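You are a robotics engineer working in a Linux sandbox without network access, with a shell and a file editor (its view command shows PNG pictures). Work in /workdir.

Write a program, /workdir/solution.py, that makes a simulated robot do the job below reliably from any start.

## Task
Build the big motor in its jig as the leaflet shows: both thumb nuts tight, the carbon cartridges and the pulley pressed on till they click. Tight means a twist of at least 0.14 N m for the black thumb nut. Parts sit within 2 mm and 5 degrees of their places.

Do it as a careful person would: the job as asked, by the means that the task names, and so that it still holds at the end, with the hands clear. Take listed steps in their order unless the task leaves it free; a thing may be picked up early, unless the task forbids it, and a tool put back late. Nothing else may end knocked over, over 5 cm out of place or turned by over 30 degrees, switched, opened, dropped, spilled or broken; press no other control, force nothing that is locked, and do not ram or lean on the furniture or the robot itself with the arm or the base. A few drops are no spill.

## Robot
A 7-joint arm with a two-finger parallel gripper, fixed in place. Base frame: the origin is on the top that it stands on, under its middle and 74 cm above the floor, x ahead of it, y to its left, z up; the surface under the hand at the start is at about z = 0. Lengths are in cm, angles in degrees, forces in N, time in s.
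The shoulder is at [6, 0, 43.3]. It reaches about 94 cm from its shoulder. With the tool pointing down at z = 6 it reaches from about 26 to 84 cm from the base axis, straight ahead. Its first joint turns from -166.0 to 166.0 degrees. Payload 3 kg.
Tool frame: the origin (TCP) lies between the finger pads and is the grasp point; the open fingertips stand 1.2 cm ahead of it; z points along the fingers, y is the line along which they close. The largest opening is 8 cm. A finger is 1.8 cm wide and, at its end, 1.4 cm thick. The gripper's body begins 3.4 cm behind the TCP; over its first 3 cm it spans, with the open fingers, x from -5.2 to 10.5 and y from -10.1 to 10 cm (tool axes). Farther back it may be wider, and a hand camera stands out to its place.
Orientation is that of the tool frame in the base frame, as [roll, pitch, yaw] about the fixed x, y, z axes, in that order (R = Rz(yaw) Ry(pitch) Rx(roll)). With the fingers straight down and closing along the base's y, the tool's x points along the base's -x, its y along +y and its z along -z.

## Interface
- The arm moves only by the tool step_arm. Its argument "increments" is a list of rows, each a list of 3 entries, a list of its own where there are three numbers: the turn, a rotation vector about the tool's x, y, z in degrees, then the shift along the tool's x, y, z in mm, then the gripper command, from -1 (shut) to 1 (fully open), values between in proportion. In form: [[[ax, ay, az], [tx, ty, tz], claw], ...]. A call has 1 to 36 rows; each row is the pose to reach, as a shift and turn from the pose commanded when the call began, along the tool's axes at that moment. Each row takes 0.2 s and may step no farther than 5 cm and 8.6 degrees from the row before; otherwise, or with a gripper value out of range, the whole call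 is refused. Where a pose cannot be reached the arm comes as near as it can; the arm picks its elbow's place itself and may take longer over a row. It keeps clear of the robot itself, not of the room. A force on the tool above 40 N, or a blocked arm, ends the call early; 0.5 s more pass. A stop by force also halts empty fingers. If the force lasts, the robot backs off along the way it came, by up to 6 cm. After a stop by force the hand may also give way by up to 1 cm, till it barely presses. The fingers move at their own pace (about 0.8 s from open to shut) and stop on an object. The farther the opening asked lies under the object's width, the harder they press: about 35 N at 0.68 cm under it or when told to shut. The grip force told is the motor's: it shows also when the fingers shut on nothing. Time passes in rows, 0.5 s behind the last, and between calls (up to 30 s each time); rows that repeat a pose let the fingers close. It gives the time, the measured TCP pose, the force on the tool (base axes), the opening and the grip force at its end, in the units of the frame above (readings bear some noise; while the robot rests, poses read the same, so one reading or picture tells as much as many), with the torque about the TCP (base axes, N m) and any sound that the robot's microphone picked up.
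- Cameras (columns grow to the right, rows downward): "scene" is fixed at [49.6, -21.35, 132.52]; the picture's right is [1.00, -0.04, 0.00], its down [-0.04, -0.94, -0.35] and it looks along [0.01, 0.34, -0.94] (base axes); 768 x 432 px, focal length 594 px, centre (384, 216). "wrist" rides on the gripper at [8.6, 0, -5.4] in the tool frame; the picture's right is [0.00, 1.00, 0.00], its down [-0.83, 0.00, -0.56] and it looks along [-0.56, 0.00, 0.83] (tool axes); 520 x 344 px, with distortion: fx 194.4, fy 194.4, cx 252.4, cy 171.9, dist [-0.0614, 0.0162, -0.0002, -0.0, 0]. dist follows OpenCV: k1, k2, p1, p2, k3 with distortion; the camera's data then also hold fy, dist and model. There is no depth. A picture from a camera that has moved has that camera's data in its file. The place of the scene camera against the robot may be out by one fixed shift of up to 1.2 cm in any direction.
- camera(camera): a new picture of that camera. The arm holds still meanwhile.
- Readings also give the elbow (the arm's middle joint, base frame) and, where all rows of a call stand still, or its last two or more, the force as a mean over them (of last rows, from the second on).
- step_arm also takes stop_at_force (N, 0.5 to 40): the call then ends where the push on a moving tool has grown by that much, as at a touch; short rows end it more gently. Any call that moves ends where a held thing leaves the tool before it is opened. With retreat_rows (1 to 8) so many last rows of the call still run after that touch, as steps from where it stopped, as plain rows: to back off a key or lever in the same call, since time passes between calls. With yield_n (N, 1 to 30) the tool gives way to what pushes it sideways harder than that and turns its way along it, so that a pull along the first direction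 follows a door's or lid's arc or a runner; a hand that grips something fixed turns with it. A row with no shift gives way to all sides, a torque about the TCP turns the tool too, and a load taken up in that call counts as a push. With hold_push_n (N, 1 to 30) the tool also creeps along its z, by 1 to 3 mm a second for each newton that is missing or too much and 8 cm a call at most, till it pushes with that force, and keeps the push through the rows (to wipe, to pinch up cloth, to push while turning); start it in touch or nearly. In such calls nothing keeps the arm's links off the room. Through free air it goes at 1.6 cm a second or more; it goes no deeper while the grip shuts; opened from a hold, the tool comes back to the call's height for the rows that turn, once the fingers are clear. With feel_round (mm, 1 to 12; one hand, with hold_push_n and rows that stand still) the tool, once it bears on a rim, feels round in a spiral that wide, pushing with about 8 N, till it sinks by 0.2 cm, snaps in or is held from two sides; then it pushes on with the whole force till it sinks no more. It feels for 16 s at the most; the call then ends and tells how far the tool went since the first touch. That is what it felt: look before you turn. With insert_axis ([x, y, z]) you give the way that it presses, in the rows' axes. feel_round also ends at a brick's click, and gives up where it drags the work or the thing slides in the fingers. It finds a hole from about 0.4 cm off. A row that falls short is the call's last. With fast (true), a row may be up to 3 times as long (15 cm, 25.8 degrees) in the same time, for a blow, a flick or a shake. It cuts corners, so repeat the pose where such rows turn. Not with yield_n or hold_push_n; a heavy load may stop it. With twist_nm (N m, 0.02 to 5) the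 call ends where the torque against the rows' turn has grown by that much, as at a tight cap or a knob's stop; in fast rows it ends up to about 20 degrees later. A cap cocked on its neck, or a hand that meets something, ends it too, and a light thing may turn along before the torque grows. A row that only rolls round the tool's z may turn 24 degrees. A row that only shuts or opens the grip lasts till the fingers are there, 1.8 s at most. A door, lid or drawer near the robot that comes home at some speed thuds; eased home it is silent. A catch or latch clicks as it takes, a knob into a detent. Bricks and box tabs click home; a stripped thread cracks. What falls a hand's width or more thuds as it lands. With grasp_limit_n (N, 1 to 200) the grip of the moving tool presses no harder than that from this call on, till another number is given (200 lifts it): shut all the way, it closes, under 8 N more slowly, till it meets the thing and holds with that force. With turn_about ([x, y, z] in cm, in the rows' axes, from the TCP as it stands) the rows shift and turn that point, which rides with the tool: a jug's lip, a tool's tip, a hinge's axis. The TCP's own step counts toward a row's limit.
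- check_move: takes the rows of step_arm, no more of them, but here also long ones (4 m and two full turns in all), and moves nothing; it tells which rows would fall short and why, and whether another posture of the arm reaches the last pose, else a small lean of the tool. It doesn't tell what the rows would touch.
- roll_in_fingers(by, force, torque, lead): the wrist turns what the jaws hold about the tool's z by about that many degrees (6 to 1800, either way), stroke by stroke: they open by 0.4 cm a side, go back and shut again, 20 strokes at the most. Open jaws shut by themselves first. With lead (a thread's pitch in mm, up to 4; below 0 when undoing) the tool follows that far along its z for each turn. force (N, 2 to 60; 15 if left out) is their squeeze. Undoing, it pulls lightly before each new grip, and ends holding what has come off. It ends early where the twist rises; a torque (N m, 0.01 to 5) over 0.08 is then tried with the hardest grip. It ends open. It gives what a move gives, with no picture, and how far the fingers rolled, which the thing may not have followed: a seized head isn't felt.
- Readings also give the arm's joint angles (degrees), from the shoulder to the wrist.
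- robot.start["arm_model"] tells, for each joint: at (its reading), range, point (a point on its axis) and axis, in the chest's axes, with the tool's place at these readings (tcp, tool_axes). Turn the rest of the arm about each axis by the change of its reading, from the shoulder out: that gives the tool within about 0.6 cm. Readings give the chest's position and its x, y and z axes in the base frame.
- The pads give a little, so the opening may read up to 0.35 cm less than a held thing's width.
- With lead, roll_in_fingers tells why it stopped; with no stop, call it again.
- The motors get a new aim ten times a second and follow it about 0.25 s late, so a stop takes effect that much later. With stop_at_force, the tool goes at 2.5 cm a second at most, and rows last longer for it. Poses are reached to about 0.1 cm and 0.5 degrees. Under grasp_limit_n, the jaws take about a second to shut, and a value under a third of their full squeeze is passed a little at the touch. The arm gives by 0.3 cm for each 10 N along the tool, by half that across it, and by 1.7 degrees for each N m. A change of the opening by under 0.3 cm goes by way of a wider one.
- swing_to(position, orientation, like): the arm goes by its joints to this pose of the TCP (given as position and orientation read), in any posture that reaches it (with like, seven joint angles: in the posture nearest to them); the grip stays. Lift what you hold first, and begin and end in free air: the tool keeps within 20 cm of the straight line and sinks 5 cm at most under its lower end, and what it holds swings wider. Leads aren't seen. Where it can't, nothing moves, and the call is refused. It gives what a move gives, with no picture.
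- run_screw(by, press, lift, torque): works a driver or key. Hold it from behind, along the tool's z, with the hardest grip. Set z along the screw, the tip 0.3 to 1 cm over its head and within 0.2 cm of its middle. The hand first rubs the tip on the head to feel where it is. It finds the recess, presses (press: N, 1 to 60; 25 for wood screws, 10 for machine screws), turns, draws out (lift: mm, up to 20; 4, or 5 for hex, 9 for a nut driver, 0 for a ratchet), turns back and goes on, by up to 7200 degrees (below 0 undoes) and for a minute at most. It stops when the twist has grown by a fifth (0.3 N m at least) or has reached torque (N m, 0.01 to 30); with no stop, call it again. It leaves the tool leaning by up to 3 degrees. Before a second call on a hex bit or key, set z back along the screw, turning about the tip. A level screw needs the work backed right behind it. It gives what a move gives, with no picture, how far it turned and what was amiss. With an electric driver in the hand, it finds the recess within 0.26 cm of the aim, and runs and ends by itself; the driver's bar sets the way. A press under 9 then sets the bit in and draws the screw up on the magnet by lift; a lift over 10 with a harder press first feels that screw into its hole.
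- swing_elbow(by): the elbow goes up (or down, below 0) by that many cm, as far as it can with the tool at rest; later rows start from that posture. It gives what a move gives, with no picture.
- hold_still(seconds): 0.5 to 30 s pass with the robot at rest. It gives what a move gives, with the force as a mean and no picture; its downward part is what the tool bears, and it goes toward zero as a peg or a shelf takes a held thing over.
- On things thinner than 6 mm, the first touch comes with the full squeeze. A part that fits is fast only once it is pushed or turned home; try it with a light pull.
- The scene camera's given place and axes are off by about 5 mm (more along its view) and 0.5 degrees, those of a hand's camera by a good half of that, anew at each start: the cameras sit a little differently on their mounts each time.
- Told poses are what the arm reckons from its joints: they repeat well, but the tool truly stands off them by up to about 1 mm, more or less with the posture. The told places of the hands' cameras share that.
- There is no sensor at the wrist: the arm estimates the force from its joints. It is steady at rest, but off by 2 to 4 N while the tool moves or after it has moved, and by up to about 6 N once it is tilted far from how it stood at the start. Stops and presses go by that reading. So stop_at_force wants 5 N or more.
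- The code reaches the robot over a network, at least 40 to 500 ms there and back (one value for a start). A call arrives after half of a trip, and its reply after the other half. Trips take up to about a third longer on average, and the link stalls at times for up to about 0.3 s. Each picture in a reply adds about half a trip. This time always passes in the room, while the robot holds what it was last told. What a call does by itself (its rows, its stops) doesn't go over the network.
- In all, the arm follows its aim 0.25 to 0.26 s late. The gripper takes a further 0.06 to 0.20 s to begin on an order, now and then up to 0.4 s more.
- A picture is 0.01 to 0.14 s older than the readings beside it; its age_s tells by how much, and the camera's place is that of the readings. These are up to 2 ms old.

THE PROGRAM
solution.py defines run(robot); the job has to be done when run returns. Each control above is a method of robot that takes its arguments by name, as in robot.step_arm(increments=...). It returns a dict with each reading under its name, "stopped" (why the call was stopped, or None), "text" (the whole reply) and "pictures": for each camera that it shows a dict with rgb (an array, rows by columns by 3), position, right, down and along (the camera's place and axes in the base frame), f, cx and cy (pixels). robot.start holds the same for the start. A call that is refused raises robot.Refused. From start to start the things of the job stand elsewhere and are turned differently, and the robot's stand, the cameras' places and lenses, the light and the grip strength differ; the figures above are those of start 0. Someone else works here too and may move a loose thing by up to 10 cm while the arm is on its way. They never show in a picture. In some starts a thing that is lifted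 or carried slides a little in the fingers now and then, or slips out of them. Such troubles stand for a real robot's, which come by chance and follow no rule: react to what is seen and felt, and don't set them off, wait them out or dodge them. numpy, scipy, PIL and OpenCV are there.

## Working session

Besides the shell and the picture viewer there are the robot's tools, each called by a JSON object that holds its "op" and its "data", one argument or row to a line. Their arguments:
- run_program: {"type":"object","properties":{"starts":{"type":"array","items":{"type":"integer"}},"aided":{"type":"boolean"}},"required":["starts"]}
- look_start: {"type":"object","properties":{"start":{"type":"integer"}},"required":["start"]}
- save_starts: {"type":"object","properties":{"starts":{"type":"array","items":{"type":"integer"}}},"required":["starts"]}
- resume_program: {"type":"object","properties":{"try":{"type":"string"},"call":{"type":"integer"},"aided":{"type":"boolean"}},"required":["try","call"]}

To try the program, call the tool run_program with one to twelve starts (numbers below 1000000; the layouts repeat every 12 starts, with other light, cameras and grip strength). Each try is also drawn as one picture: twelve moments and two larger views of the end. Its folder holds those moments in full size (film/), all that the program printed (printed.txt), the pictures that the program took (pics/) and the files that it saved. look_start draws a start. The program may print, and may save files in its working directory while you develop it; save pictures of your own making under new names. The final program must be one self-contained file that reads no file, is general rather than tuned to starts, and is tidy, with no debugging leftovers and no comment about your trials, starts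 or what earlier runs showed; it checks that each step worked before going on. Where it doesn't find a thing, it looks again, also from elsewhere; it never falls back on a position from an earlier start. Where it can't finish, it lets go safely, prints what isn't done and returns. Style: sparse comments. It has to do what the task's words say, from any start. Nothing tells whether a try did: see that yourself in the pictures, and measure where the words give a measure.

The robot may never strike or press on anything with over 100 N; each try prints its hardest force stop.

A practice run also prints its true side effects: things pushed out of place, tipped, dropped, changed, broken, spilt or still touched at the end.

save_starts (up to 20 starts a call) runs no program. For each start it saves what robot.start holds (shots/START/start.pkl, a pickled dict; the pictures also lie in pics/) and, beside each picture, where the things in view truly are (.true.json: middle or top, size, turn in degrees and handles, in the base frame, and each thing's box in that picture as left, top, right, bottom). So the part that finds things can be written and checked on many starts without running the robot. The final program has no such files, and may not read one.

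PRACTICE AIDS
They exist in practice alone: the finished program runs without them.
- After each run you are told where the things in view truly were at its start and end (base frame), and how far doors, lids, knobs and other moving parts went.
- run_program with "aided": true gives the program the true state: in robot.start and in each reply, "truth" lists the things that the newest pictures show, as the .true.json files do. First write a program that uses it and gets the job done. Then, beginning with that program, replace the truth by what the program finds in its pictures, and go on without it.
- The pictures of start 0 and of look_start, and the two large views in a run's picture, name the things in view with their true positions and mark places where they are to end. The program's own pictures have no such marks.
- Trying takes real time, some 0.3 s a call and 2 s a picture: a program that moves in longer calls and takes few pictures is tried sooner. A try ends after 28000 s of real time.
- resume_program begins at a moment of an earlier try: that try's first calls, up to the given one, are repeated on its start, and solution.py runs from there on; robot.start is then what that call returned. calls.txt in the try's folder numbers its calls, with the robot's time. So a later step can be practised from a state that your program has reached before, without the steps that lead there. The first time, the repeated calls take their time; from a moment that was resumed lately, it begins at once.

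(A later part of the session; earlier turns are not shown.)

```bash
cd /workdir; for s in 43 46 38; do echo == $s; grep -v "^ pick\|^ inhand\|^ anchor" runs/011_start$s/log.txt | sed 's/stopped in row/S/; s/: the force on the too[l ]*//; s/ T \[.*//; s/  */ /g' | cut -c1-200; done
```

```text
== 43
jig [-0.04 -0.01 -0.06] 0.67 [-0.32 -0.08 -0.1 ]
ball bearing t 24.8 calls 18
 grip None [-0.06 0. -0.04] [-0.02 -0.01 -0.03] 2.18 13.4 [1.4 1.7 1.6]
 servo [-0.03 -0.01 0.03] [ 0.09 -0.07 -0.17]
 down None at [0.03 0.03 3.18] aimz 3.1 F [0.4 1.9 0.3]
 press S 9: the force on [-0. 0.01 0.08] [-0.8 -1. 0.6]
 TRUE [51.0, 25.5, 3.3] -40.0 0 [2.9, 3.6]
blue pole piece t 68.6 calls 45
 grip None [ 0.02 -0.02 0.01] [ 0.02 -0.02 0. ] 0.79 19.1 [ 0.8 -0.2 -0.5]
 servo [ 0.01 -0.03 -0. ] [ 0.06 0.13 -0.23]
LOST
red pole piece t 94.6 calls 61
 grip None [-0.03 0.01 0.02] [-0.03 0.01 0.01] 0.76 19.6 [ 0.3 -0.4 0.7]
 servo [0.01 0.07 0.05] [-0.09 0.1 -0.2 ]
 probe 0:(-0.03,0.06,0.23) -0.05:(-0.02,0.06,0.23) -0.1:(0.01,-0.07,0.20) -0.15:(0.02,-0.06,0.44) 0.05:(-0.03,0.13,0.25) 0.1:(-0.01,0.16,0.24) 0.15:(-0.02,0.18,0.28)
 probe -0.1:(-0.11,0.08,0.24) -0.2:(-0.20,0.07,0.45) 0.1:(0.09,0.06,0.27) 0.2:(0.28,0.08,0.42)
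 down S 7at [0.02 0.06 3.21] aimz 3.19 F [0.2 1.8 2.1]
 rub0.07,0 None at [0.08 0.08 3.17] aimz 3.01 F [-0.7 0.8 5. ]
 rub0.07,120 None at [0.06 0.03 3.16] aimz 3.01 F [0.1 2. 4.8]
 rub0.07,240 None at [0.14 0.01 3.16] aimz 3.01 F [-1.2 0.8 5.1]
 rub0.14,0 None at [0.14 0.12 3.15] aimz 3.01 F [3.2 1.4 4.7]
 rub0.14,120 None at [-0.05 -0.07 3.03] aimz 3.01 F [ 0.3 1.1 -0.8]
 down S 3at [-0.04 -0.07 2.85] aimz 2.85 F [0.3 0.4 0.9]
 TRUE [50.9, 27.0, 4.9] 1.0 0 [2.8, 7.0]
armature t 168.2 calls 113
 grip None [ 0.03 -0.03 0. ] [ 0.02 -0.04 0.01] 0.76 25.4 [0.3 1.2 1.9]
 servo [ 0.01 -0.01 0.01] [0.29 0.21 0.09]
 down S 18at [ 0. -0. 2.16] aimz 2.16 F [ 0.8 1.2 -1.9]
 TRUE [51.0, 25.5, 7.5] 178.0 0 [2.1, 13.0]
brass spacer t 200.6 calls 135
 grip None [ 0.01 -0.06 0.04] [-0.01 -0.08 0.01] 1.22 12.7 [ 0.7 -0.1 -1.2]
 shaft [0. 0.03 0. ]
 servo [-0.02 -0. 0.02] [ 0.1 -0.05 -0.15]
 down S 29at [0.06 0.03 7.79] aimz 7.79 F [0.2 0.5 0.4]
 TRUE [51.0, 25.5, 8.6] 160.0 0 [7.8, 9.3]
motor housing t 236.4 calls 157
 grip None [ 0. 0.03 -0.03] [ 0. 0.03 -0.02] 5.21 25.2 [-0.3 0.5 1.5]
 servo [ 0.01 0.05 -0.02] [ 0.11 -0.12 0.12]
LOST
end plate t 263.8 calls 173
 grip None [0. 0. 0.03] [ 0.02 -0.02 0.03] 5.38 25.3 [ 0.7 0.3 -1.3]
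 servo [ 0.06 -0.01 0.05] [-0.18 -0.03 -0.09]
 down None at [ 0.04 -0.02 8.15] aimz 8.1 F [ 1.8 -0.4 -1.8]
 TRUE [51.0, 25.4, 8.5] 180.0 0 [7.8, 9.2]
ball bearing t 295.2 calls 195
 grip None [0.01 0.01 0.04] [0.01 0. 0.05] 2.15 13.8 [1.7 0.1 2.2]
 servo [ 0.06 -0.01 -0.01] [-0.01 0.2 0.17]
LOST
end 211
== 46
jig [ 0.04 -0.07 -0.06] 0.64 [-0.17 -0.2 0.75]
ball bearing t 23.4 calls 18
 grip None [ 0.02 -0.01 0.04] [ 0.01 -0.01 0.01] 2.18 12.2 [ 1.7 -0.7 0. ]
 servo [ 0.03 -0.04 0.02] [-0.15 0.05 0.09]
 down None at [-0.01 -0. 3.17] aimz 3.1 F [0.6 0.3 0.9]
 press S 9: the force on [0.03 0.01 0.11] [1.3 0.1 1.3]
 TRUE [46.0, 25.5, 3.3] -50.0 0 [2.9, 3.6]
blue pole piece t 64.3 calls 45
 grip None [0.01 0.04 0.04] [-0.01 -0.01 0.03] 0.81 15.2 [0.2 0.5 0. ]
 servo [-0.02 0.08 -0. ] [ 0.06 -0.17 -0.02]
 probe 0:(0.03,-0.08,0.23) -0.05:(0.01,-0.07,0.24) -0.1:(-0.02,-0.12,0.22) -0.15:(0.02,-0.20,0.17) 0.05:(-0.02,0.01,0.23) 0.1:(-0.03,-0.00,0.24) 0.15:(0.01,0.10,0.25)
 probe -0.1:(-0.05,-0.09,0.23) -0.2:(-0.20,-0.06,0.21) 0.1:(0.08,-0.04,0.22) 0.2:(0.17,-0.12,0.45)
 down S 7at [-0.02 0.04 3.12] aimz 3.11 F [ 1.5 -0.8 0.5]
 rub0.07,0 None at [0.03 0.08 3.11] aimz 2.92 F [ 0.8 -1.1 5.3]
 rub0.07,120 None at [0.02 0.09 3.11] aimz 2.92 F [0.3 0.6 5.7]
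 rub0.07,240 None at [0.05 0.08 3.11] aimz 2.92 F [-0.5 -0.9 6.2]
 rub0.14,0 None at [0.06 0.11 3.1 ] aimz 2.92 F [ 0.9 -1.4 5.6]
 TRUE [45.9, 24.1, 5.1] -4.0 7 [2.8, 7.4]
red pole piece t 131.3 calls 95
 grip None [0. 0.03 0.02] [0.01 0.03 0.02] 0.78 15.4 [1.8 0. 1. ]
 servo [-0.03 0.05 0.07] [0.02 0.01 0.06]
 probe 0:(0.01,0.09,0.21) -0.05:(-0.05,0.01,0.19) -0.1:(-0.01,-0.02,0.19) -0.15:(0.05,-0.02,0.37) 0.05:(-0.02,0.13,0.25) 0.1:(-0.00,0.15,0.18) 0.15:(-0.01,0.20,0.20)
 probe -0.1:(-0.08,0.09,0.21) -0.2:(-0.17,0.06,0.19) 0.1:(0.10,0.02,0.37) 0.2:(0.23,0.01,0.36)
 down S 7at [ 0.01 -0.04 3.31] aimz 3.3 F [ 0.2 -0.1 1.1]
 rub0.07,0 None at [-0.05 0.09 3.15] aimz 3.11 F [0.6 0.7 1.1]
 down S 3at [-0.04 0.09 3.15] aimz 3.15 F [ 2.1 -0.4 1.7]
 TRUE [46.0, 27.2, 5.2] 2.0 0 [3.1, 7.3]
armature t 190.2 calls 143
 grip None [ 0.02 0.02 -0.01] [0. 0.01 0. ] 0.78 28.7 [1.2 1. 0.1]
 servo [-0. 0.02 -0.07] [-0.09 -0.1 -0.25]
 down S 18at [ 0.03 -0.02 2.16] aimz 2.16 F [ 0.7 1. -1.1]
 TRUE [46.0, 25.5, 7.5] 79.0 0 [2.1, 13.0]
brass spacer t 218.2 calls 165
 grip None [ 0.01 0.06 -0.03] [ 0.02 0.05 -0.03] 0.0 3.7 [ 0.6 -0.3 0.5]
 shaft [0.03 0.06 0. ]
 servo [-0.01 0.03 -0.02] [-0.1 -0.18 0.33]
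LOST
motor housing t 240.5 calls 181
 grip None [-0.01 -0.02 -0.01] [-0.03 -0.01 0. ] 5.21 21.6 [0.3 1. 1. ]
 servo [ 0.03 -0. 0.07] [0.15 0.14 0.26]
 down S 22at [0.1 0.05 4.31] aimz 4.31 F [1.9 0.4 0.7]
 rub0.07,0 None at [0. 0.06 4.09] aimz 4.11 F [ 0.9 -0.1 -0.7]
 down S 5at [0.01 0.13 3.8 ] aimz 3.8 F [1.3 0.5 0.3]
 TRUE [46.2, 25.7, 6.5] -89.0 10 [2.9, 10.1]
end plate t 279.1 calls 205
 grip None [ 0.05 -0.02 0.04] [ 0.04 -0.03 0.05] 5.38 21.4 [ 1.6 -0.3 -0.3]
== 38
jig [-0.05 0.15 0.02] 0.68 [ 0.06 0.03 -0.37]
ball bearing t 23.9 calls 18
 grip None [ 0.04 -0. -0.01] [ 0.07 -0.03 -0.01] 2.11 12.9 [ 0.4 -1.8 2.5]
 servo [ 0.05 -0.03 -0.02] [-0.15 0.07 0.18]
 down None at [ 0.08 -0.01 3.17] aimz 3.1 F [ 0.6 -0.7 2.4]
 press S 8: the force on [ 0.13 -0.01 0.07] [ 0.4 -1. 1.6]
 TRUE [51.0, 15.5, 3.3] 3.0 0 [2.9, 3.6]
blue pole piece t 69.5 calls 45
 grip None [ 0.04 -0.01 -0.01] [ 0.04 -0.01 -0.01] 0.77 13.7 [-1.4 -1.4 0.9]
 servo [-0.07 0.07 -0.04] [ 0.19 -0.01 -0.08]
 probe 0:(0.01,-0.06,0.38) -0.05:(0.02,-0.06,0.39) -0.1:(-0.02,-0.18,0.39) -0.15:(-0.04,-0.21,0.40) 0.05:(-0.00,0.01,0.38) 0.1:(-0.02,0.01,0.37) 0.15:(-0.02,0.06,0.18)
 probe -0.1:(-0.14,-0.08,0.38) -0.2:(-0.23,-0.08,0.41) 0.1:(0.06,-0.11,0.39) 0.2:(0.16,-0.14,0.37)
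 down S 6at [-0.03 0.11 3.27] aimz 3.26 F [-1. -2.2 0.6]
 rub0.07,0 None at [0.07 0.1 3.26] aimz 3.07 F [-0.7 -2.8 5. ]
 rub0.07,120 None at [0.07 0.1 3.27] aimz 3.07 F [-0.8 -1.3 4.7]
 rub0.07,240 None at [0.07 0.09 3.26] aimz 3.07 F [-2.6 -2.1 5.4]
 rub0.14,0 None at [0.11 0.25 3.28] aimz 3.07 F [ 1. -3. 5.2]
 rub0.14,120 None at [-0.02 0.12 3.29] aimz 3.07 F [-1.2 -0.6 5.1]
 rub0.14,240 None at [0.13 0.09 3.05] aimz 3.07 F [-2.9 -3.4 -0.2]
 down None at [0.14 0.06 2.78] aimz 2.6 F [-3.2 -3.8 3.6]
 TRUE [51.0, 14.0, 4.9] 2.0 0 [2.8, 7.0]
red pole piece t 138.9 calls 98
 grip None [-0.04 0.06 -0.01] [-0.04 0.05 0. ] 0.79 15.0 [-0.1 -1.1 1.8]
 servo [-0.01 0.06 -0.02] [-0.22 -0.16 0.02]
 probe 0:(0.00,0.06,0.19) -0.05:(0.04,-0.05,0.38) -0.1:(0.05,-0.03,0.39) -0.15:(0.08,-0.13,0.37) 0.05:(0.00,0.10,0.17) 0.1:(0.00,0.11,0.15) 0.15:(0.06,0.21,0.16)
 probe -0.1:(-0.05,0.03,0.34) -0.2:(-0.14,0.08,0.32) 0.1:(0.08,0.05,0.14) 0.2:(0.17,0.05,0.35)
 down S 7at [0.03 0.03 3.11] aimz 3.1 F [ 0.1 -0.6 1.8]
 rub0.07,0 None at [0.08 0.05 3.07] aimz 2.91 F [ 1.5 -2. 3.3]
 TRUE [50.8, 16.9, 5.1] 4.0 7 [2.8, 7.4]
armature t 194.6 calls 145
 grip None [-0.05 0.01 0.02] [-0.06 0.01 0.02] 0.77 29.9 [ 0. 0.5 -0.7]
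 servo [0.08 0.02 0.05] [-0.3 0.07 0.09]
 down S 12at [-0.01 -0.03 3.45] aimz 3.45 F [-1.1 -1.2 -2.7]
 rub0.07,0 None at [0.01 0.01 3.24] aimz 3.25 F [-1.6 -1.5 -1.1]
 down S 8at [-0. 0. 2.13] aimz 2.13 F [-1.4 -0.4 -1.9]
 TRUE [51.0, 15.5, 7.5] 90.0 0 [2.1, 13.0]
brass spacer t 228.2 calls 169
 grip None [-0.03 0.01 -0.02] [-0.04 0.01 -0.01] 1.22 12.8 [-0.6 -3.3 2.1]
 shaft [0.02 0.01 0. ]
 servo [ 0.03 -0.01 -0.05] [0.3 0.09 0.16]
 down S 29at [0.04 0.04 7.79] aimz 7.79 F [-0.1 -0.8 1.8]
 TRUE [51.0, 15.5, 8.6] 72.0 0 [7.8, 9.3]
motor housing t 262.8 calls 191
 grip None [ 0.01 -0.01 0.03] [ 0.03 -0.01 0.03] 5.16 21.2 [0.9 0.2 1.2]
 servo [0.02 0.03 0.01] [0.2 0.05 0.07]
 down S 21at [0.01 0.06 4.41] aimz 4.41 F [-0.2 -2.1 0.3]
 rub0.07,0 None at [-0.01 0.04 4.23] aimz 4.21 F [ 0.4 -1.9 -0.5]
 down S 4at [-0.07 0.04 3.9 ] aimz 3.9 F [-1.6 -2.2 2.2]
 TRUE [51.0, 15.3, 6.6] -29.0 7 [3.2, 10.1]
end plate t 302.7 calls 215
 grip None [-0.02 0.01 -0.04] [-0.01 -0.02 -0.02] 5.4 23.1 [-1.9 -1.9 0.7]
 servo [-0.02 -0.02 0.01] [ 0.03 -0.2 -0.23]
 down S 7at [ 9.000e-02 -1.000e-02 1.001e+01] aimz 10.01 F [-1.2 -2. 1.5]
 rub0.07,0 None at [0.05 0.04 9.97] aimz 9.81 F [-1.7 -3. 6.2]
 rub0.07,120 None at [-0.07 -0.02 9.96] aimz 9.81 F [-1.4 -1.8 4.2]
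 rub0.07,240 None at [ 0.03 -0.01 9.96] aimz 9.81 F [-1.5 -1.8 3.8]
 rub0.14,0 None at [-0.02 0.06 9.95] aimz 9.81 F [-1.2 -1.8 2.7]
 rub0.14,120 None at [-0.09 -0.05 9.91] aimz 9.81 F [-1. -0.4 2.7]
 rub0.14,240 None at [ 0.06 -0.04 9.9 ] aimz 9.81 F [-5.4 -2.4 4.1]
 rub0.21,0 None at [-0.08 0.1 9.9 ] aimz 9.81 F [ 0.5 -3. 2.9]
 rub0.21,120 None at [-0.1 -0.09 9.86] aimz 9.81 F [1.9 2. 0.9]
 down S 3at [-0.11 -0.09 9.86] aimz 9.86 F [1.5 0.6 1.1]
 TRUE [50.9, 15.4, 10.2] 0.0 8 [9.1, 11.3]
ball bearing t 342.1 calls 246
 grip None [ 0.02 -0.05 0.03] [ 0.03 -0.06 0.03] 2.16 14.0 [-1. -0.7 1.2]
 servo [ 0.06 -0.06 0.02] [-0.16 0.01 -0.1 ]
 down S 5at [7.000e-02 1.000e-02 1.299e+01] aimz 12.99 F [-0.5 -2.2 0.3]
 rub0.07,0 None at [2.000e-02 1.000e-02 1.287e+01] aimz 12.79 F [-0.1 -2.6 2.5]
 rub0.07,120 None at [-0.03 -0.12 12.85] aimz 12.79 F [-0.7 -1.7 -0.4]
 down S 4at [ 0.07 -0.02 12.59] aimz 12.59 F [-1.5 -2.6 -0.1]
 press S 22: the force o [ 0.15 -0. 1.28] [-0.9 1.4 2.1]
 TRUE [50.9, 15.3, 11.0] -9.0 0 [10.7, 11.4]
 TRUE [51.0, 15.5, 3.3] 3.0 0 [2.9, 3.6]
end 276
```

```bash
cd /workdir; ls; ls src dev; wc -l src/*.py dev/*.py
```

```text
__pycache__
dev
pics
runs
shots
solution.py
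src
start0
dev:
base.py
cal.pkl
devhead.py
e1.py
e2.py
e3.py
e4.py
e5.py
e6.py
e7.py
fake.py
lay.py
lib.py
m1.py
m2.py
m3.py
m4.py
m5.py
mk.sh
mont.py
mount4.pkl
p1.py
truth.py
v1.py
v2.py
v3.py
v4.py

src:
a_geom.py
b_models.py
c_view.py
d_room.py
e_arm.py
f_plan.py
   301 src/a_geom.py
   148 src/b_models.py
   156 src/c_view.py
    70 src/d_room.py
   232 src/e_arm.py
   113 src/f_plan.py
    54 dev/base.py
    25 dev/devhead.py
    18 dev/e1.py
    20 dev/e2.py
    19 dev/e3.py
    41 dev/e4.py
    35 dev/e5.py
    28 dev/e6.py
   107 dev/e7.py
    25 dev/fake.py
    25 dev/lay.py
    51 dev/lib.py
    35 dev/m1.py
    10 dev/m2.py
     7 dev/m3.py
    46 dev/m4.py
    15 dev/m5.py
    21 dev/mont.py
    15 dev/p1.py
     3 dev/truth.py
    12 dev/v1.py
    12 dev/v2.py
    12 dev/v3.py
    29 dev/v4.py
  1685 total
```

```bash
cd /workdir; cat src/a_geom.py src/b_models.py
```

```text
import functools
import itertools

import cv2
import numpy as np
from scipy.spatial import ConvexHull
from scipy.spatial.transform import Rotation

X, Y, Z = np.eye(3)


# ---------------------------------------------------------------- geometry

def unit(v):
    v = np.asarray(v, float)
    return v / np.maximum(np.linalg.norm(v, axis=-1, keepdims=True), 1e-12)


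def norm(v):
    return float(np.linalg.norm(v))


def angle(a, b):
    return float(np.degrees(np.arccos(np.clip(unit(a) @ unit(b), -1, 1))))


def wrap(a, period=360.):
    return (a + period / 2) % period - period / 2


def heading(v):
    return float(np.degrees(np.arctan2(v[1], v[0])))


def rot(v):
    return cv2.Rodrigues(np.radians(np.asarray(v, float)))[0]


def rotvec(R):
    return np.degrees(Rotation.from_matrix(R).as_rotvec())


def turn_onto(a, b):
    n = np.cross(a, b)
    if norm(n) < 1e-9:
        n = np.cross(a, X if abs(a[0]) < .9 else Y)
    return rot(unit(n) * angle(a, b))


class Pose:
    def __init__(self, p=(0, 0, 0), R=None):
        self.p = np.array(p, float)
        self.R = np.eye(3) if R is None else np.array(R, float)

    def __matmul__(self, other):
        return Pose(self(other.p), self.R @ other.R)

    def __call__(self, points):
        return np.asarray(points, float) @ self.R.T + self.p

    def local(self, points):
        return (np.asarray(points, float) - self.p) @ self.R

    def inv(self):
        return Pose(-self.p @ self.R, self.R.T)

    def moved(self, shift):
        return Pose(self.p + shift, self.R)

    def turned(self, v, about=None):
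        R, about = rot(v), self.p if about is None else about
        return Pose(about + R @ (self.p - about), R @ self.R)

    def toward(self, other, share):
        return Pose(self.p + share * (other.p - self.p), self.R @ rot(share * rotvec(self.R.T @ other.R)))

    def gap(self, other):
        return norm(self.p - other.p), norm(rotvec(self.R.T @ other.R))

    @property
    def axis(self):
        return self.R[:, 2]

    @property
    def yaw(self):
        return heading(self.R[:, 0])


def at(x=0., y=0., z=0., yaw=0.):
    return Pose((x, y, z), rot(Z * yaw))


def arc(r, a0=0., a1=360., n=24, centre=(0, 0)):
    a = np.radians(np.linspace(a0, a1, n, endpoint=abs(a1 - a0) < 360))
    return np.column_stack([np.cos(a), np.sin(a)]) * np.reshape(r, (-1, 1)) + centre


def rectangle(dx, dy, centre=(0, 0)):
    return np.array([(-1, -1), (1, -1), (1, 1), (-1, 1)]) * (dx / 2, dy / 2) + centre


def spaced(a, b, step):
    n = max(1, int(round(norm(np.subtract(b, a)) / step)))
    return a + np.subtract(b, a) * ((np.arange(n) + .5) / n)[:, None]


def lifted(xy, z):
    return np.column_stack([xy, np.broadcast_to(z, len(xy))])


def thinned(P, cell):
    return P[np.unique(np.round(P / cell), axis=0, return_index=True)[1]]


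class Outline:
    """Signed distance to plane loops, kept as a table."""

    def __init__(self, loops):
        corners = np.vstack(loops)
        self.cell = max(.02, np.ptp(corners, axis=0).max() / 400)
        self.lo = corners.min(0) - 2
        self.size = np.ceil((corners.max(0) + 2 - self.lo) / self.cell).astype(int)
        inside = np.zeros(self.size[::-1], np.uint8)
        cv2.fillPoly(inside, [np.round((k - self.lo) / self.cell * 16).astype(np.int32) for k in loops], 1, shift=4)
        self.table = (cv2.distanceTransform(1 - inside, cv2.DIST_L2, 0)
                      - cv2.distanceTransform(inside, cv2.DIST_L2, 0) + inside) * self.cell

    def __call__(self, u, v):
        u, v = (u - self.lo[0]) / self.cell, (v - self.lo[1]) / self.cell
        i, j = np.clip(u, 0, self.size[0] - 1), np.clip(v, 0, self.size[1] - 1)
        return self.table[(j + .5).astype(int), (i + .5).astype(int)] + np.hypot(u - i, v - j) * self.cell


class Lathe:
    """A turned body. The profile runs anticlockwise as (radius, height, material up to the next corner)."""

    def __init__(self, profile, centre=(0, 0)):
        self.centre = np.array([*centre, 0.])
        self.rz = np.array([k[:2] for k in profile], float)
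        self.materials = [k[2] for k in profile]
        self.outline = Outline([np.where(self.rz[:, :1] == 0, self.rz - (1, 0), self.rz)])
        step = np.roll(self.rz, -1, 0) - self.rz
        self.normals = unit(step[:, ::-1] * (1, -1))
        self.spans = [(a, a + s, n, m) for a, s, n, m in zip(self.rz, step, self.normals, self.materials)
                      if max(a[0], a[0] + s[0]) > 0]

    def distance(self, P):
        return self.outline(np.hypot(P[..., 0] - self.centre[0], P[..., 1] - self.centre[1]), P[..., 2])

    def edges(self, eye, step):
        eye = eye - self.centre
        for k, (r, z) in enumerate(self.rz):
            plain = self.materials[k] == self.materials[k - 1] and self.normals[k] @ self.normals[k - 1] > .9
            if r > 0 and not plain:
                ring = arc(1, n=max(10, int(6.3 * r / step)))
                yield lifted(r * ring, z) + self.centre, lifted(ring[:, ::-1] * (-1, 1), 0)
        for a, b, n, _ in self.spans:
            reach = np.hypot(*eye[:2]) * n[0]
            if n[0] > .3 and abs(a[0] * n[0] + (a[1] - eye[2]) * n[1]) < reach and norm(b - a) > .2:
                half = np.arccos((a[0] * n[0] + (a[1] - eye[2]) * n[1]) / reach)
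                for phi in np.arctan2(eye[1], eye[0]) + half * np.array([-1, 1]):
                    a3, b3 = (np.array([r * np.cos(phi), r * np.sin(phi), z]) for r, z in (a, b))
                    P = spaced(a3, b3, step)
                    yield P + self.centre, np.tile(unit(b3 - a3), (len(P), 1))

    def surface(self, step):
        for a, b, n, material in self.spans:
            for r, z in spaced(a, b, step):
                ring = arc(1, n=max(4, int(6.3 * r / step)))
                yield lifted(r * ring, z) + self.centre, lifted(n[0] * ring, n[1]), material, norm(b - a)


class Prism:
    """An upright extrusion of an anticlockwise loop, with clockwise loops as holes."""

    def __init__(self, loop, z0, z1, material, holes=()):
        self.loops = [np.array(k, float) for k in (loop, *holes)]
        self.z0, self.z1, self.material = z0, z1, material
        self.outline = Outline(self.loops)

    def distance(self, P):
        a, b = self.outline(P[..., 0], P[..., 1]), np.maximum(self.z0 - P[..., 2], P[..., 2] - self.z1)
        return np.where((a > 0) & (b > 0), np.hypot(a, b), np.maximum(a, b))

    def rim(self, loop, step):
        closed = np.vstack([loop, loop[:1]])
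        run = np.r_[0, np.cumsum(np.linalg.norm(np.diff(closed, axis=0), axis=1))]
        s = spaced(np.zeros(1), run[-1:], min(step, run[-1] / 10))[:, 0]
        k = np.searchsorted(run, s) - 1
        along = unit(closed[k + 1] - closed[k])
        return closed[k] + along * (s - run[k])[:, None], along

    def edges(self, eye, step):
        for loop in self.loops:
            xy, along = self.rim(loop, step)
            for z in (self.z1, self.z0)[:1 + (self.z1 - self.z0 > .15)]:
                yield lifted(xy, z), lifted(along, 0)
            out = unit(np.roll(loop, -1, 0) - loop)[:, ::-1] * (1, -1)
            facing = np.sum(out * (eye[:2] - loop), 1) > 0
            marked = (np.sum(out * np.roll(out, 1, 0), 1) < .5) | (facing != np.roll(facing, 1))
            if self.z1 - self.z0 > .4 and marked.any():
                z = spaced(np.array([self.z0]), np.array([self.z1]), step)[:, 0]
                P = lifted(np.repeat(loop[marked], len(z), 0), np.tile(z, marked.sum()))
                yield P, np.tile(Z, (len(P), 1))

    def surface(self, step):
        lo, hi = self.loops[0].min(0), self.loops[0].max(0)
        grid = np.mgrid[lo[0] + step / 3:hi[0]:step, lo[1] + step / 3:hi[1]:step].reshape(2, -1).T
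        depth = -self.outline(*grid.T)
        grid = grid[depth > min(.1, depth.max(initial=0) / 2)]
        for z, n in ((self.z1, Z), (self.z0, -Z)):
            yield lifted(grid, z), np.tile(n, (len(grid), 1)), self.material, 2 * depth.max(initial=0)
        xy, along = self.rim(self.loops[0], step)
        for z in spaced(np.array([self.z0]), np.array([self.z1]), step)[:, 0]:
            yield lifted(xy, z), lifted(along[:, ::-1] * (1, -1), 0), self.material, self.z1 - self.z0


class Shape:
    """Bodies joined into one. `filled` adds room that is taken up by details with no edges to go by."""

    def __init__(self, *bodies, step=.25, filled=None):
        self.bodies = bodies
        patches = [k for b in bodies for k in b.surface(step)]
        P = np.vstack([k[0] for k in patches])
        N = np.vstack([k[1] for k in patches])
        bare = self.distance(P + .08 * N) > 0
        self.points, self.normals = P[bare], N[bare]
        self.materials = np.concatenate([[k[2]] * len(k[0]) for k in patches])[bare]
        self.breadths = np.concatenate([[k[3]] * len(k[0]) for k in patches])[bare]
        corners = np.vstack([k[0] for b in bodies + (filled,) if b for k in b.edges(50 * Z, step)])
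        self.cloud = np.vstack([thinned(corners, .2), thinned(self.points, .7)])
        self.hull = corners[ConvexHull(corners).vertices]
        self.middle = (corners.min(0) + corners.max(0)) / 2
        self.radius = np.linalg.norm(corners - self.middle, axis=1).max()
        self.height = corners[:, 2].max()

    def distance(self, P):
        return np.min([b.distance(P) for b in self.bodies], 0)

    def edges(self, eye, step):
        found = [k for b in self.bodies for k in b.edges(eye, step)]
        P, T = (np.vstack(k) for k in zip(*found))
        keep = (self.distance(P) > -.05) & ~self.hides(P, eye)
        return P[keep], T[keep]

    def hides(self, P, eye, slack=.035):
        ray = unit(eye - P)
        mid = np.sum((self.middle - P) * ray, 1)
        half = self.radius ** 2 - np.sum((P + mid[:, None] * ray - self.middle) ** 2, 1)
        near = (half > 0) & (mid + np.sqrt(np.abs(half)) > 0)
        hidden = np.zeros(len(P), bool)
        if near.any():
            half = np.sqrt(half[near])
            t0, t1 = np.maximum(.06, mid[near] - half), mid[near] + half
            t = t0[:, None] + (t1 - t0)[:, None] * np.linspace(0, 1, int(10 + 11 * min(self.radius, 6)))
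            depth = self.distance(P[near, None] + t[..., None] * ray[near, None])
            hidden[near] = (depth < np.where(t < .6, -slack, -.005)).any(1)
        return hidden


class Group:
    """Shapes at fixed places, to be fitted as one."""

    def __init__(self, members, middle):
        self.members, self.middle = members, middle

    def edges(self, eye, step):
        found = []
        for shape, pose in self.members:
            P, T = shape.edges(pose.local(eye), step)
            P, T = pose(P), T @ pose.R.T
            for other, place in self.members:
                if place is not pose:
                    bare = ~other.hides(place.local(P), place.local(eye))
                    P, T = P[bare], T[bare]
            found.append((P, T))
        return [np.vstack(k) for k in zip(*found)]


class Convex:
    def __init__(self, corners):
        self.corners = np.array(corners, float)
        self.planes = np.unique(ConvexHull(self.corners).equations.round(5), axis=0)

    def distance(self, P):
        return (P @ self.planes[:, :3].T + self.planes[:, 3]).max(-1)

    def hides(self, P, eye, margin):
        a = P @ self.planes[:, :3].T + self.planes[:, 3] - margin
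        b = self.planes[:, :3] @ eye + self.planes[:, 3] - margin
        t = a / np.where(np.abs(a - b) < 1e-9, 1e-9, a - b)
        return np.where(a > b, t, 0).max(1).clip(0) < np.where(a < b, t, 1).min(1).clip(None, 1)

    def rims(self, step):
        on = np.abs(self.corners @ self.planes[:, :3].T + self.planes[:, 3]) < 1e-3
        pairs = itertools.combinations(range(len(on)), 2)
        return np.vstack([spaced(*self.corners[[i, j]], step) for i, j in pairs if (on[i] & on[j]).sum() > 1])


def block(xs, ys, zs):
    return list(itertools.product(xs, ys, zs))


# ---------------------------------------------------------------- the hand

FINGER = [Convex(block((-.9, .9), (0, 1.45), (-.6, 1.2))),
          Convex(block((-.95, .95), (.7, 1.5), (-.55,)) + block((-1.05, 1.05), (1.6, 2.65), (-2.3,))),
          Convex(block((-1.05, 1.05), (1., 2.65), (-2.2, -3.5)))]
PALM = Convex(block((-1.45, 1.45), (-9.2, 9.2), (-3.4,)) + block((-1.8, 1.8), (-10.1, 10.1), (-4.1,))
              + block((-2.2, 2.2), (-9.6, 9.6), (-9.6,)))
BODY = [PALM,
        Convex(block((-5.3, -2.9), (-1.62, 1.62), (-4.45, -9.))),
        Convex([(x, y, -d) for x, d in ((7.5, 6.3), (10.1, 4.8), (11.4, 6.9), (8.8, 8.4)) for y in (-1.3, 1.3)]),
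        Convex([(x, y, -d) for x, d in ((2., 8.), (8., 6.4), (8.8, 8.4), (2., 9.6)) for y in (-.6, .6)]),
        Convex(block((-2.6, 2.6), (-9.6, 9.6), (-7.5, -9.6))),
        Convex(np.vstack([lifted(arc(r, n=8), z) for r, z in ((4.8, -9.5), (6.5, -13.), (6.5, -27.))]))]
FINGER_CORNERS, BODY_CORNERS = (np.vstack([k.corners for k in pieces]) for pieces in (FINGER, BODY))


def finger_corners(width):
    one = FINGER_CORNERS + Y * width / 2
    return np.vstack([one, one * (1, -1, 1)])


def finger_distance(Q, width):
    Q = np.column_stack([Q[:, 0], np.abs(Q[:, 1]) - width / 2, Q[:, 2]])
    return min(piece.distance(Q).min(initial=9) for piece in FINGER)


def body_distance(Q):
    return min(piece.distance(Q).min(initial=9) for piece in BODY)


# ---------------------------------------------------------------- the parts

def hole(r, x=0., y=0.):
    return arc(r, 360, 0, 20, (x, y))


def sector(inner, outer, middle, half):
    return np.vstack([arc(outer, middle - half, middle + half, 14), arc(inner, middle + half, middle - half, 14)])


def turned(material, *corners, centre=(0, 0)):
    return Lathe([k if len(k) == 3 else (*k, material) for k in corners], centre)


def post(material, r, z0, z1, centre, bore=0., floor=0.):
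    top = [(bore, z1), (bore, floor), (0, floor)] if bore else [(0, z1)]
    return turned(material, (0, z0), (r, z0), (r, z1), *top, centre=centre)


class Hold:
    """The pads close along `closing` on a part that is `width` thick along the line from a to b."""

    def __init__(self, a, b, width, closing=Y, cost=0.):
        self.a, self.b = (np.array(k, float) if np.ndim(k) else k * Z for k in (a, b))
        self.width, self.closing, self.cost = width, np.array(closing, float), cost


class Kind:
    """`turns` equal looks per turn (0: round). `rests` are the part's axes as it may lie, upright first."""

    def __init__(self, name, shape, holds, rests, turns=0, reversible=False, squeeze=15.):
        self.name, self.shape, self.holds, self.turns = name, shape, holds, turns
        self.reversible, self.squeeze = reversible, squeeze
        self.rests = [np.eye(3)] + [rot(k) for k in rests]

    def resting(self, R, xy, floor):
        return Pose((*(xy - (R @ self.shape.middle)[:2]), floor - (self.shape.hull @ R[2]).min()), R)

    def stances(self, pose, step=10, flips=True):
        """The poses in which the part fills the same space."""
        if not self.turns and abs(pose.axis[2]) < .97:
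            side = unit(np.cross(Z, pose.axis))
            pose = Pose(pose.p, np.column_stack([np.cross(side, pose.axis), side, pose.axis]))
        poses = [pose] + [pose @ Pose(Z * self.shape.height, rot(Y * 180))] * (self.reversible and flips)
        return [k @ at(yaw=a) for k in poses for a in range(0, 360, 360 // self.turns if self.turns else step)]


def pole_kind(colour):
    holds = [Hold((*(1.82 * u), 0), (*(1.82 * u), 4.2), .77, (*u, 0), cost)
             for u, cost in zip(arc(1, 65, 115, 3), (1.5, 0, 1.5))]
    holds.append(Hold((0, 1.28, 0), (0, 1.28, 4.2), 3.58, X, 1.))
    rests = [X * 90, X * -90, rotvec(rot(X * 90) @ rot(Z * 105))]
    return Kind(colour + " pole piece", Shape(Prism(sector(1.69, 2.2, 90, 54.5), 0, 4.2, colour)), holds, rests,
                turns=1, reversible=True)


SIDE, OVER = Y * 90, Y * 180
BEARING = Kind("ball bearing", Shape(turned(
    "steel", (.42, .1), (.52, 0), (.62, 0, "red"), (.93, 0), (1.1, 0), (1.1, .7), (.93, .7, "red"), (.62, .7),
    (.52, .7), (.42, .6))), [Hold(0, .7, 2.2)], [SIDE], reversible=True)
BLUE_POLE, RED_POLE = pole_kind("blue"), pole_kind("red")
ARMATURE = Kind("armature", Shape(turned(
    "steel", (0, 0), (.29, 0), (.4, .12), (.4, 2.3, "mixed"), (1.52, 2.3, "mixed"), (1.52, 5., "mixed"),
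    (.7, 5., "mixed"), (.7, 5.45, "mixed"), (2.26, 5.45, "copper"), (2.26, 5.73, "copper"), (.88, 5.75, "black"),
    (.4, 5.76), (.4, 10.8), (.29, 10.92), (0, 10.92))),
    [Hold(6.6, 10.9, .8)], [Y * 77, Y * 110], squeeze=30.)
SPACER = Kind("brass spacer", Shape(turned(
    "brass", (.44, 0), (.64, 0), (.64, 1.6), (.44, 1.6))),
    [Hold(0, 1.6, 1.28)], [SIDE], reversible=True)
HOUSING = Kind("motor housing", Shape(turned("steel", (2.45, 0), (2.65, 0), (2.65, 6), (2.45, 6)), step=.35),
               [Hold(0, 6, 5.3)], [SIDE], reversible=True, squeeze=25.)
PLATE = Kind("end plate", Shape(
    Prism(rectangle(8.6, 5.4), 0, 1, "steel",
          [hole(.31, 3.3), hole(.31, -3.3), hole(.35, 0, 2.04), hole(.35, 0, -2.04), hole(1.22)]),
    turned("steel", (.68, 0), (1.33, 0), (1.33, 1.4), (1.12, 1.4), (1.12, 1), (.68, 1)), step=.35),
    [Hold(0, 1, 5.4), Hold((-4.3, 0, .5), (4.3, 0, .5), 5.4, cost=3.)], [OVER, SIDE, X * 90], turns=2, squeeze=25.)
NUT = Kind("thumb nut", Shape(turned(
    "black", (.26, 0), (.65, 0), (.65, .4), (1.07, .4), (1.07, 1.4), (.26, 1.4))), [Hold(.4, 1.4, 2.14)], [OVER, SIDE])
CARTRIDGE = Kind("carbon cartridge", Shape(turned(
    "black", (0, 0), (.15, 0), (.28, .15), (.28, .5, "brass"), (.32, .5, "brass"), (.32, 1.6), (.6, 1.6), (.6, 3),
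    (.28, 3, "brass"), (0, 3)), step=.2), [Hold(1.6, 3, 1.2)], [SIDE, Y * 78, OVER])
IMPELLER = Kind("impeller", Shape(
    turned("white", (.4, 0), (.68, 0), (.68, .92), (2.14, .92), (2.14, 1.07), (.72, 1.07), (.72, 1.8), (.4, 1.8)),
    filled=turned("white", (.42, 1), (2.15, 1), (2.15, 1.8), (.42, 1.8))),
    [Hold(.9, 1.8, 4.25)], [OVER, Y * 32, SIDE])
PULLEY = Kind("pulley", Shape(turned(
    "brass", (0, .9), (.42, .9), (.42, 0), (1.2, 0), (1.2, .3), (.95, .7), (1.2, 1.1), (1.2, 1.4), (0, 1.4))),
    [Hold(0, 1.4, 2.4)], [OVER, SIDE])
KIT = {BEARING: 2, BLUE_POLE: 1, RED_POLE: 1, ARMATURE: 1, SPACER: 1, HOUSING: 1, PLATE: 1, NUT: 2, CARTRIDGE: 2,
       IMPELLER: 1, PULLEY: 1}


# ---------------------------------------------------------------- the jig, about the motor's axis at table level

BOARD_TOP, ROD_X, ROD_TOP = 1.8, 3.3, 10.6
BOARD = Convex(block((-36, 36), (-9, 23), (-1, BOARD_TOP)))
LEAFLET = Convex(block((-33, 20), (24.5, 48), (0,)) + block((-33, 20), (39.3, 48), (27,)))
STAND = Convex(block((-21, 14.6), (-12.6, 22.6), (6.8, 10.2)))
SLOTS = [sector(1.61, 2.24, a, 58) for a in (90, 270)]
BELL = Shape(
    Prism(rectangle(8.4, 5.6), BOARD_TOP, 2.4, "steel", [hole(.63)]),
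    Prism(rectangle(4, .13, (0, 2.735)), 2.35, 2.42, "red"), Prism(rectangle(4, .13, (0, -2.735)), 2.35, 2.42, "blue"),
    Prism(arc(2.4, n=48), 2.4, 3.3, "steel", [k[::-1] for k in SLOTS] + [arc(1.24, 360, 0, 36)]),
    Prism(SLOTS[0], 2.8, 2.9, "red"), Prism(SLOTS[1], 2.8, 2.9, "blue"),
    turned("steel", (.43, BOARD_TOP), (1.39, BOARD_TOP), (1.39, 3.2), (1.15, 3.2), (1.15, 2.95), (.43, 2.95)),
    *[turned("steel", (0, 2.4), (.21, 2.4), (.21, 9.3), (.25, 9.3), (.25, 10.5), (.15, ROD_TOP), (0, ROD_TOP),
             centre=(x, 0)) for x in (-ROD_X, ROD_X)], step=.3)
PEGS, CUP, SOCKETS = [(-12.5, -4.5), (12.5, -4.5)], (-13.5, 3.), [(18.6, -4.5), (23.6, -4.5)]
PEG_SHOULDER = 2.6
FIXTURES = [(Shape(body), at(*xy)) for body, places in (
    (Prism(rectangle(10.7, 7.8), BOARD_TOP, 2.6, "wood", [rectangle(8.6, 5.8)[::-1]]), [(0, 0)]),
    (turned("steel", (0, BOARD_TOP), (.5, BOARD_TOP), (.5, 2.6), (.33, 2.6), (.33, 3.25), (0, 3.25)), PEGS),
    (post("wood", 2., BOARD_TOP, 5.2, (0, 0), 1.55, BOARD_TOP + .1), [CUP]),
    (Prism(rectangle(.8, 6), BOARD_TOP, 3., "wood"), [(13, 4), (18, 4)]),
    (post("wood", .85, BOARD_TOP, 3.6, (0, 0), .35, BOARD_TOP + .1), SOCKETS),
    (post("steel", .35, BOARD_TOP, 2.6, (0, 0)), [(-28.5, 4), (28.5, 4)])) for xy in places]
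```

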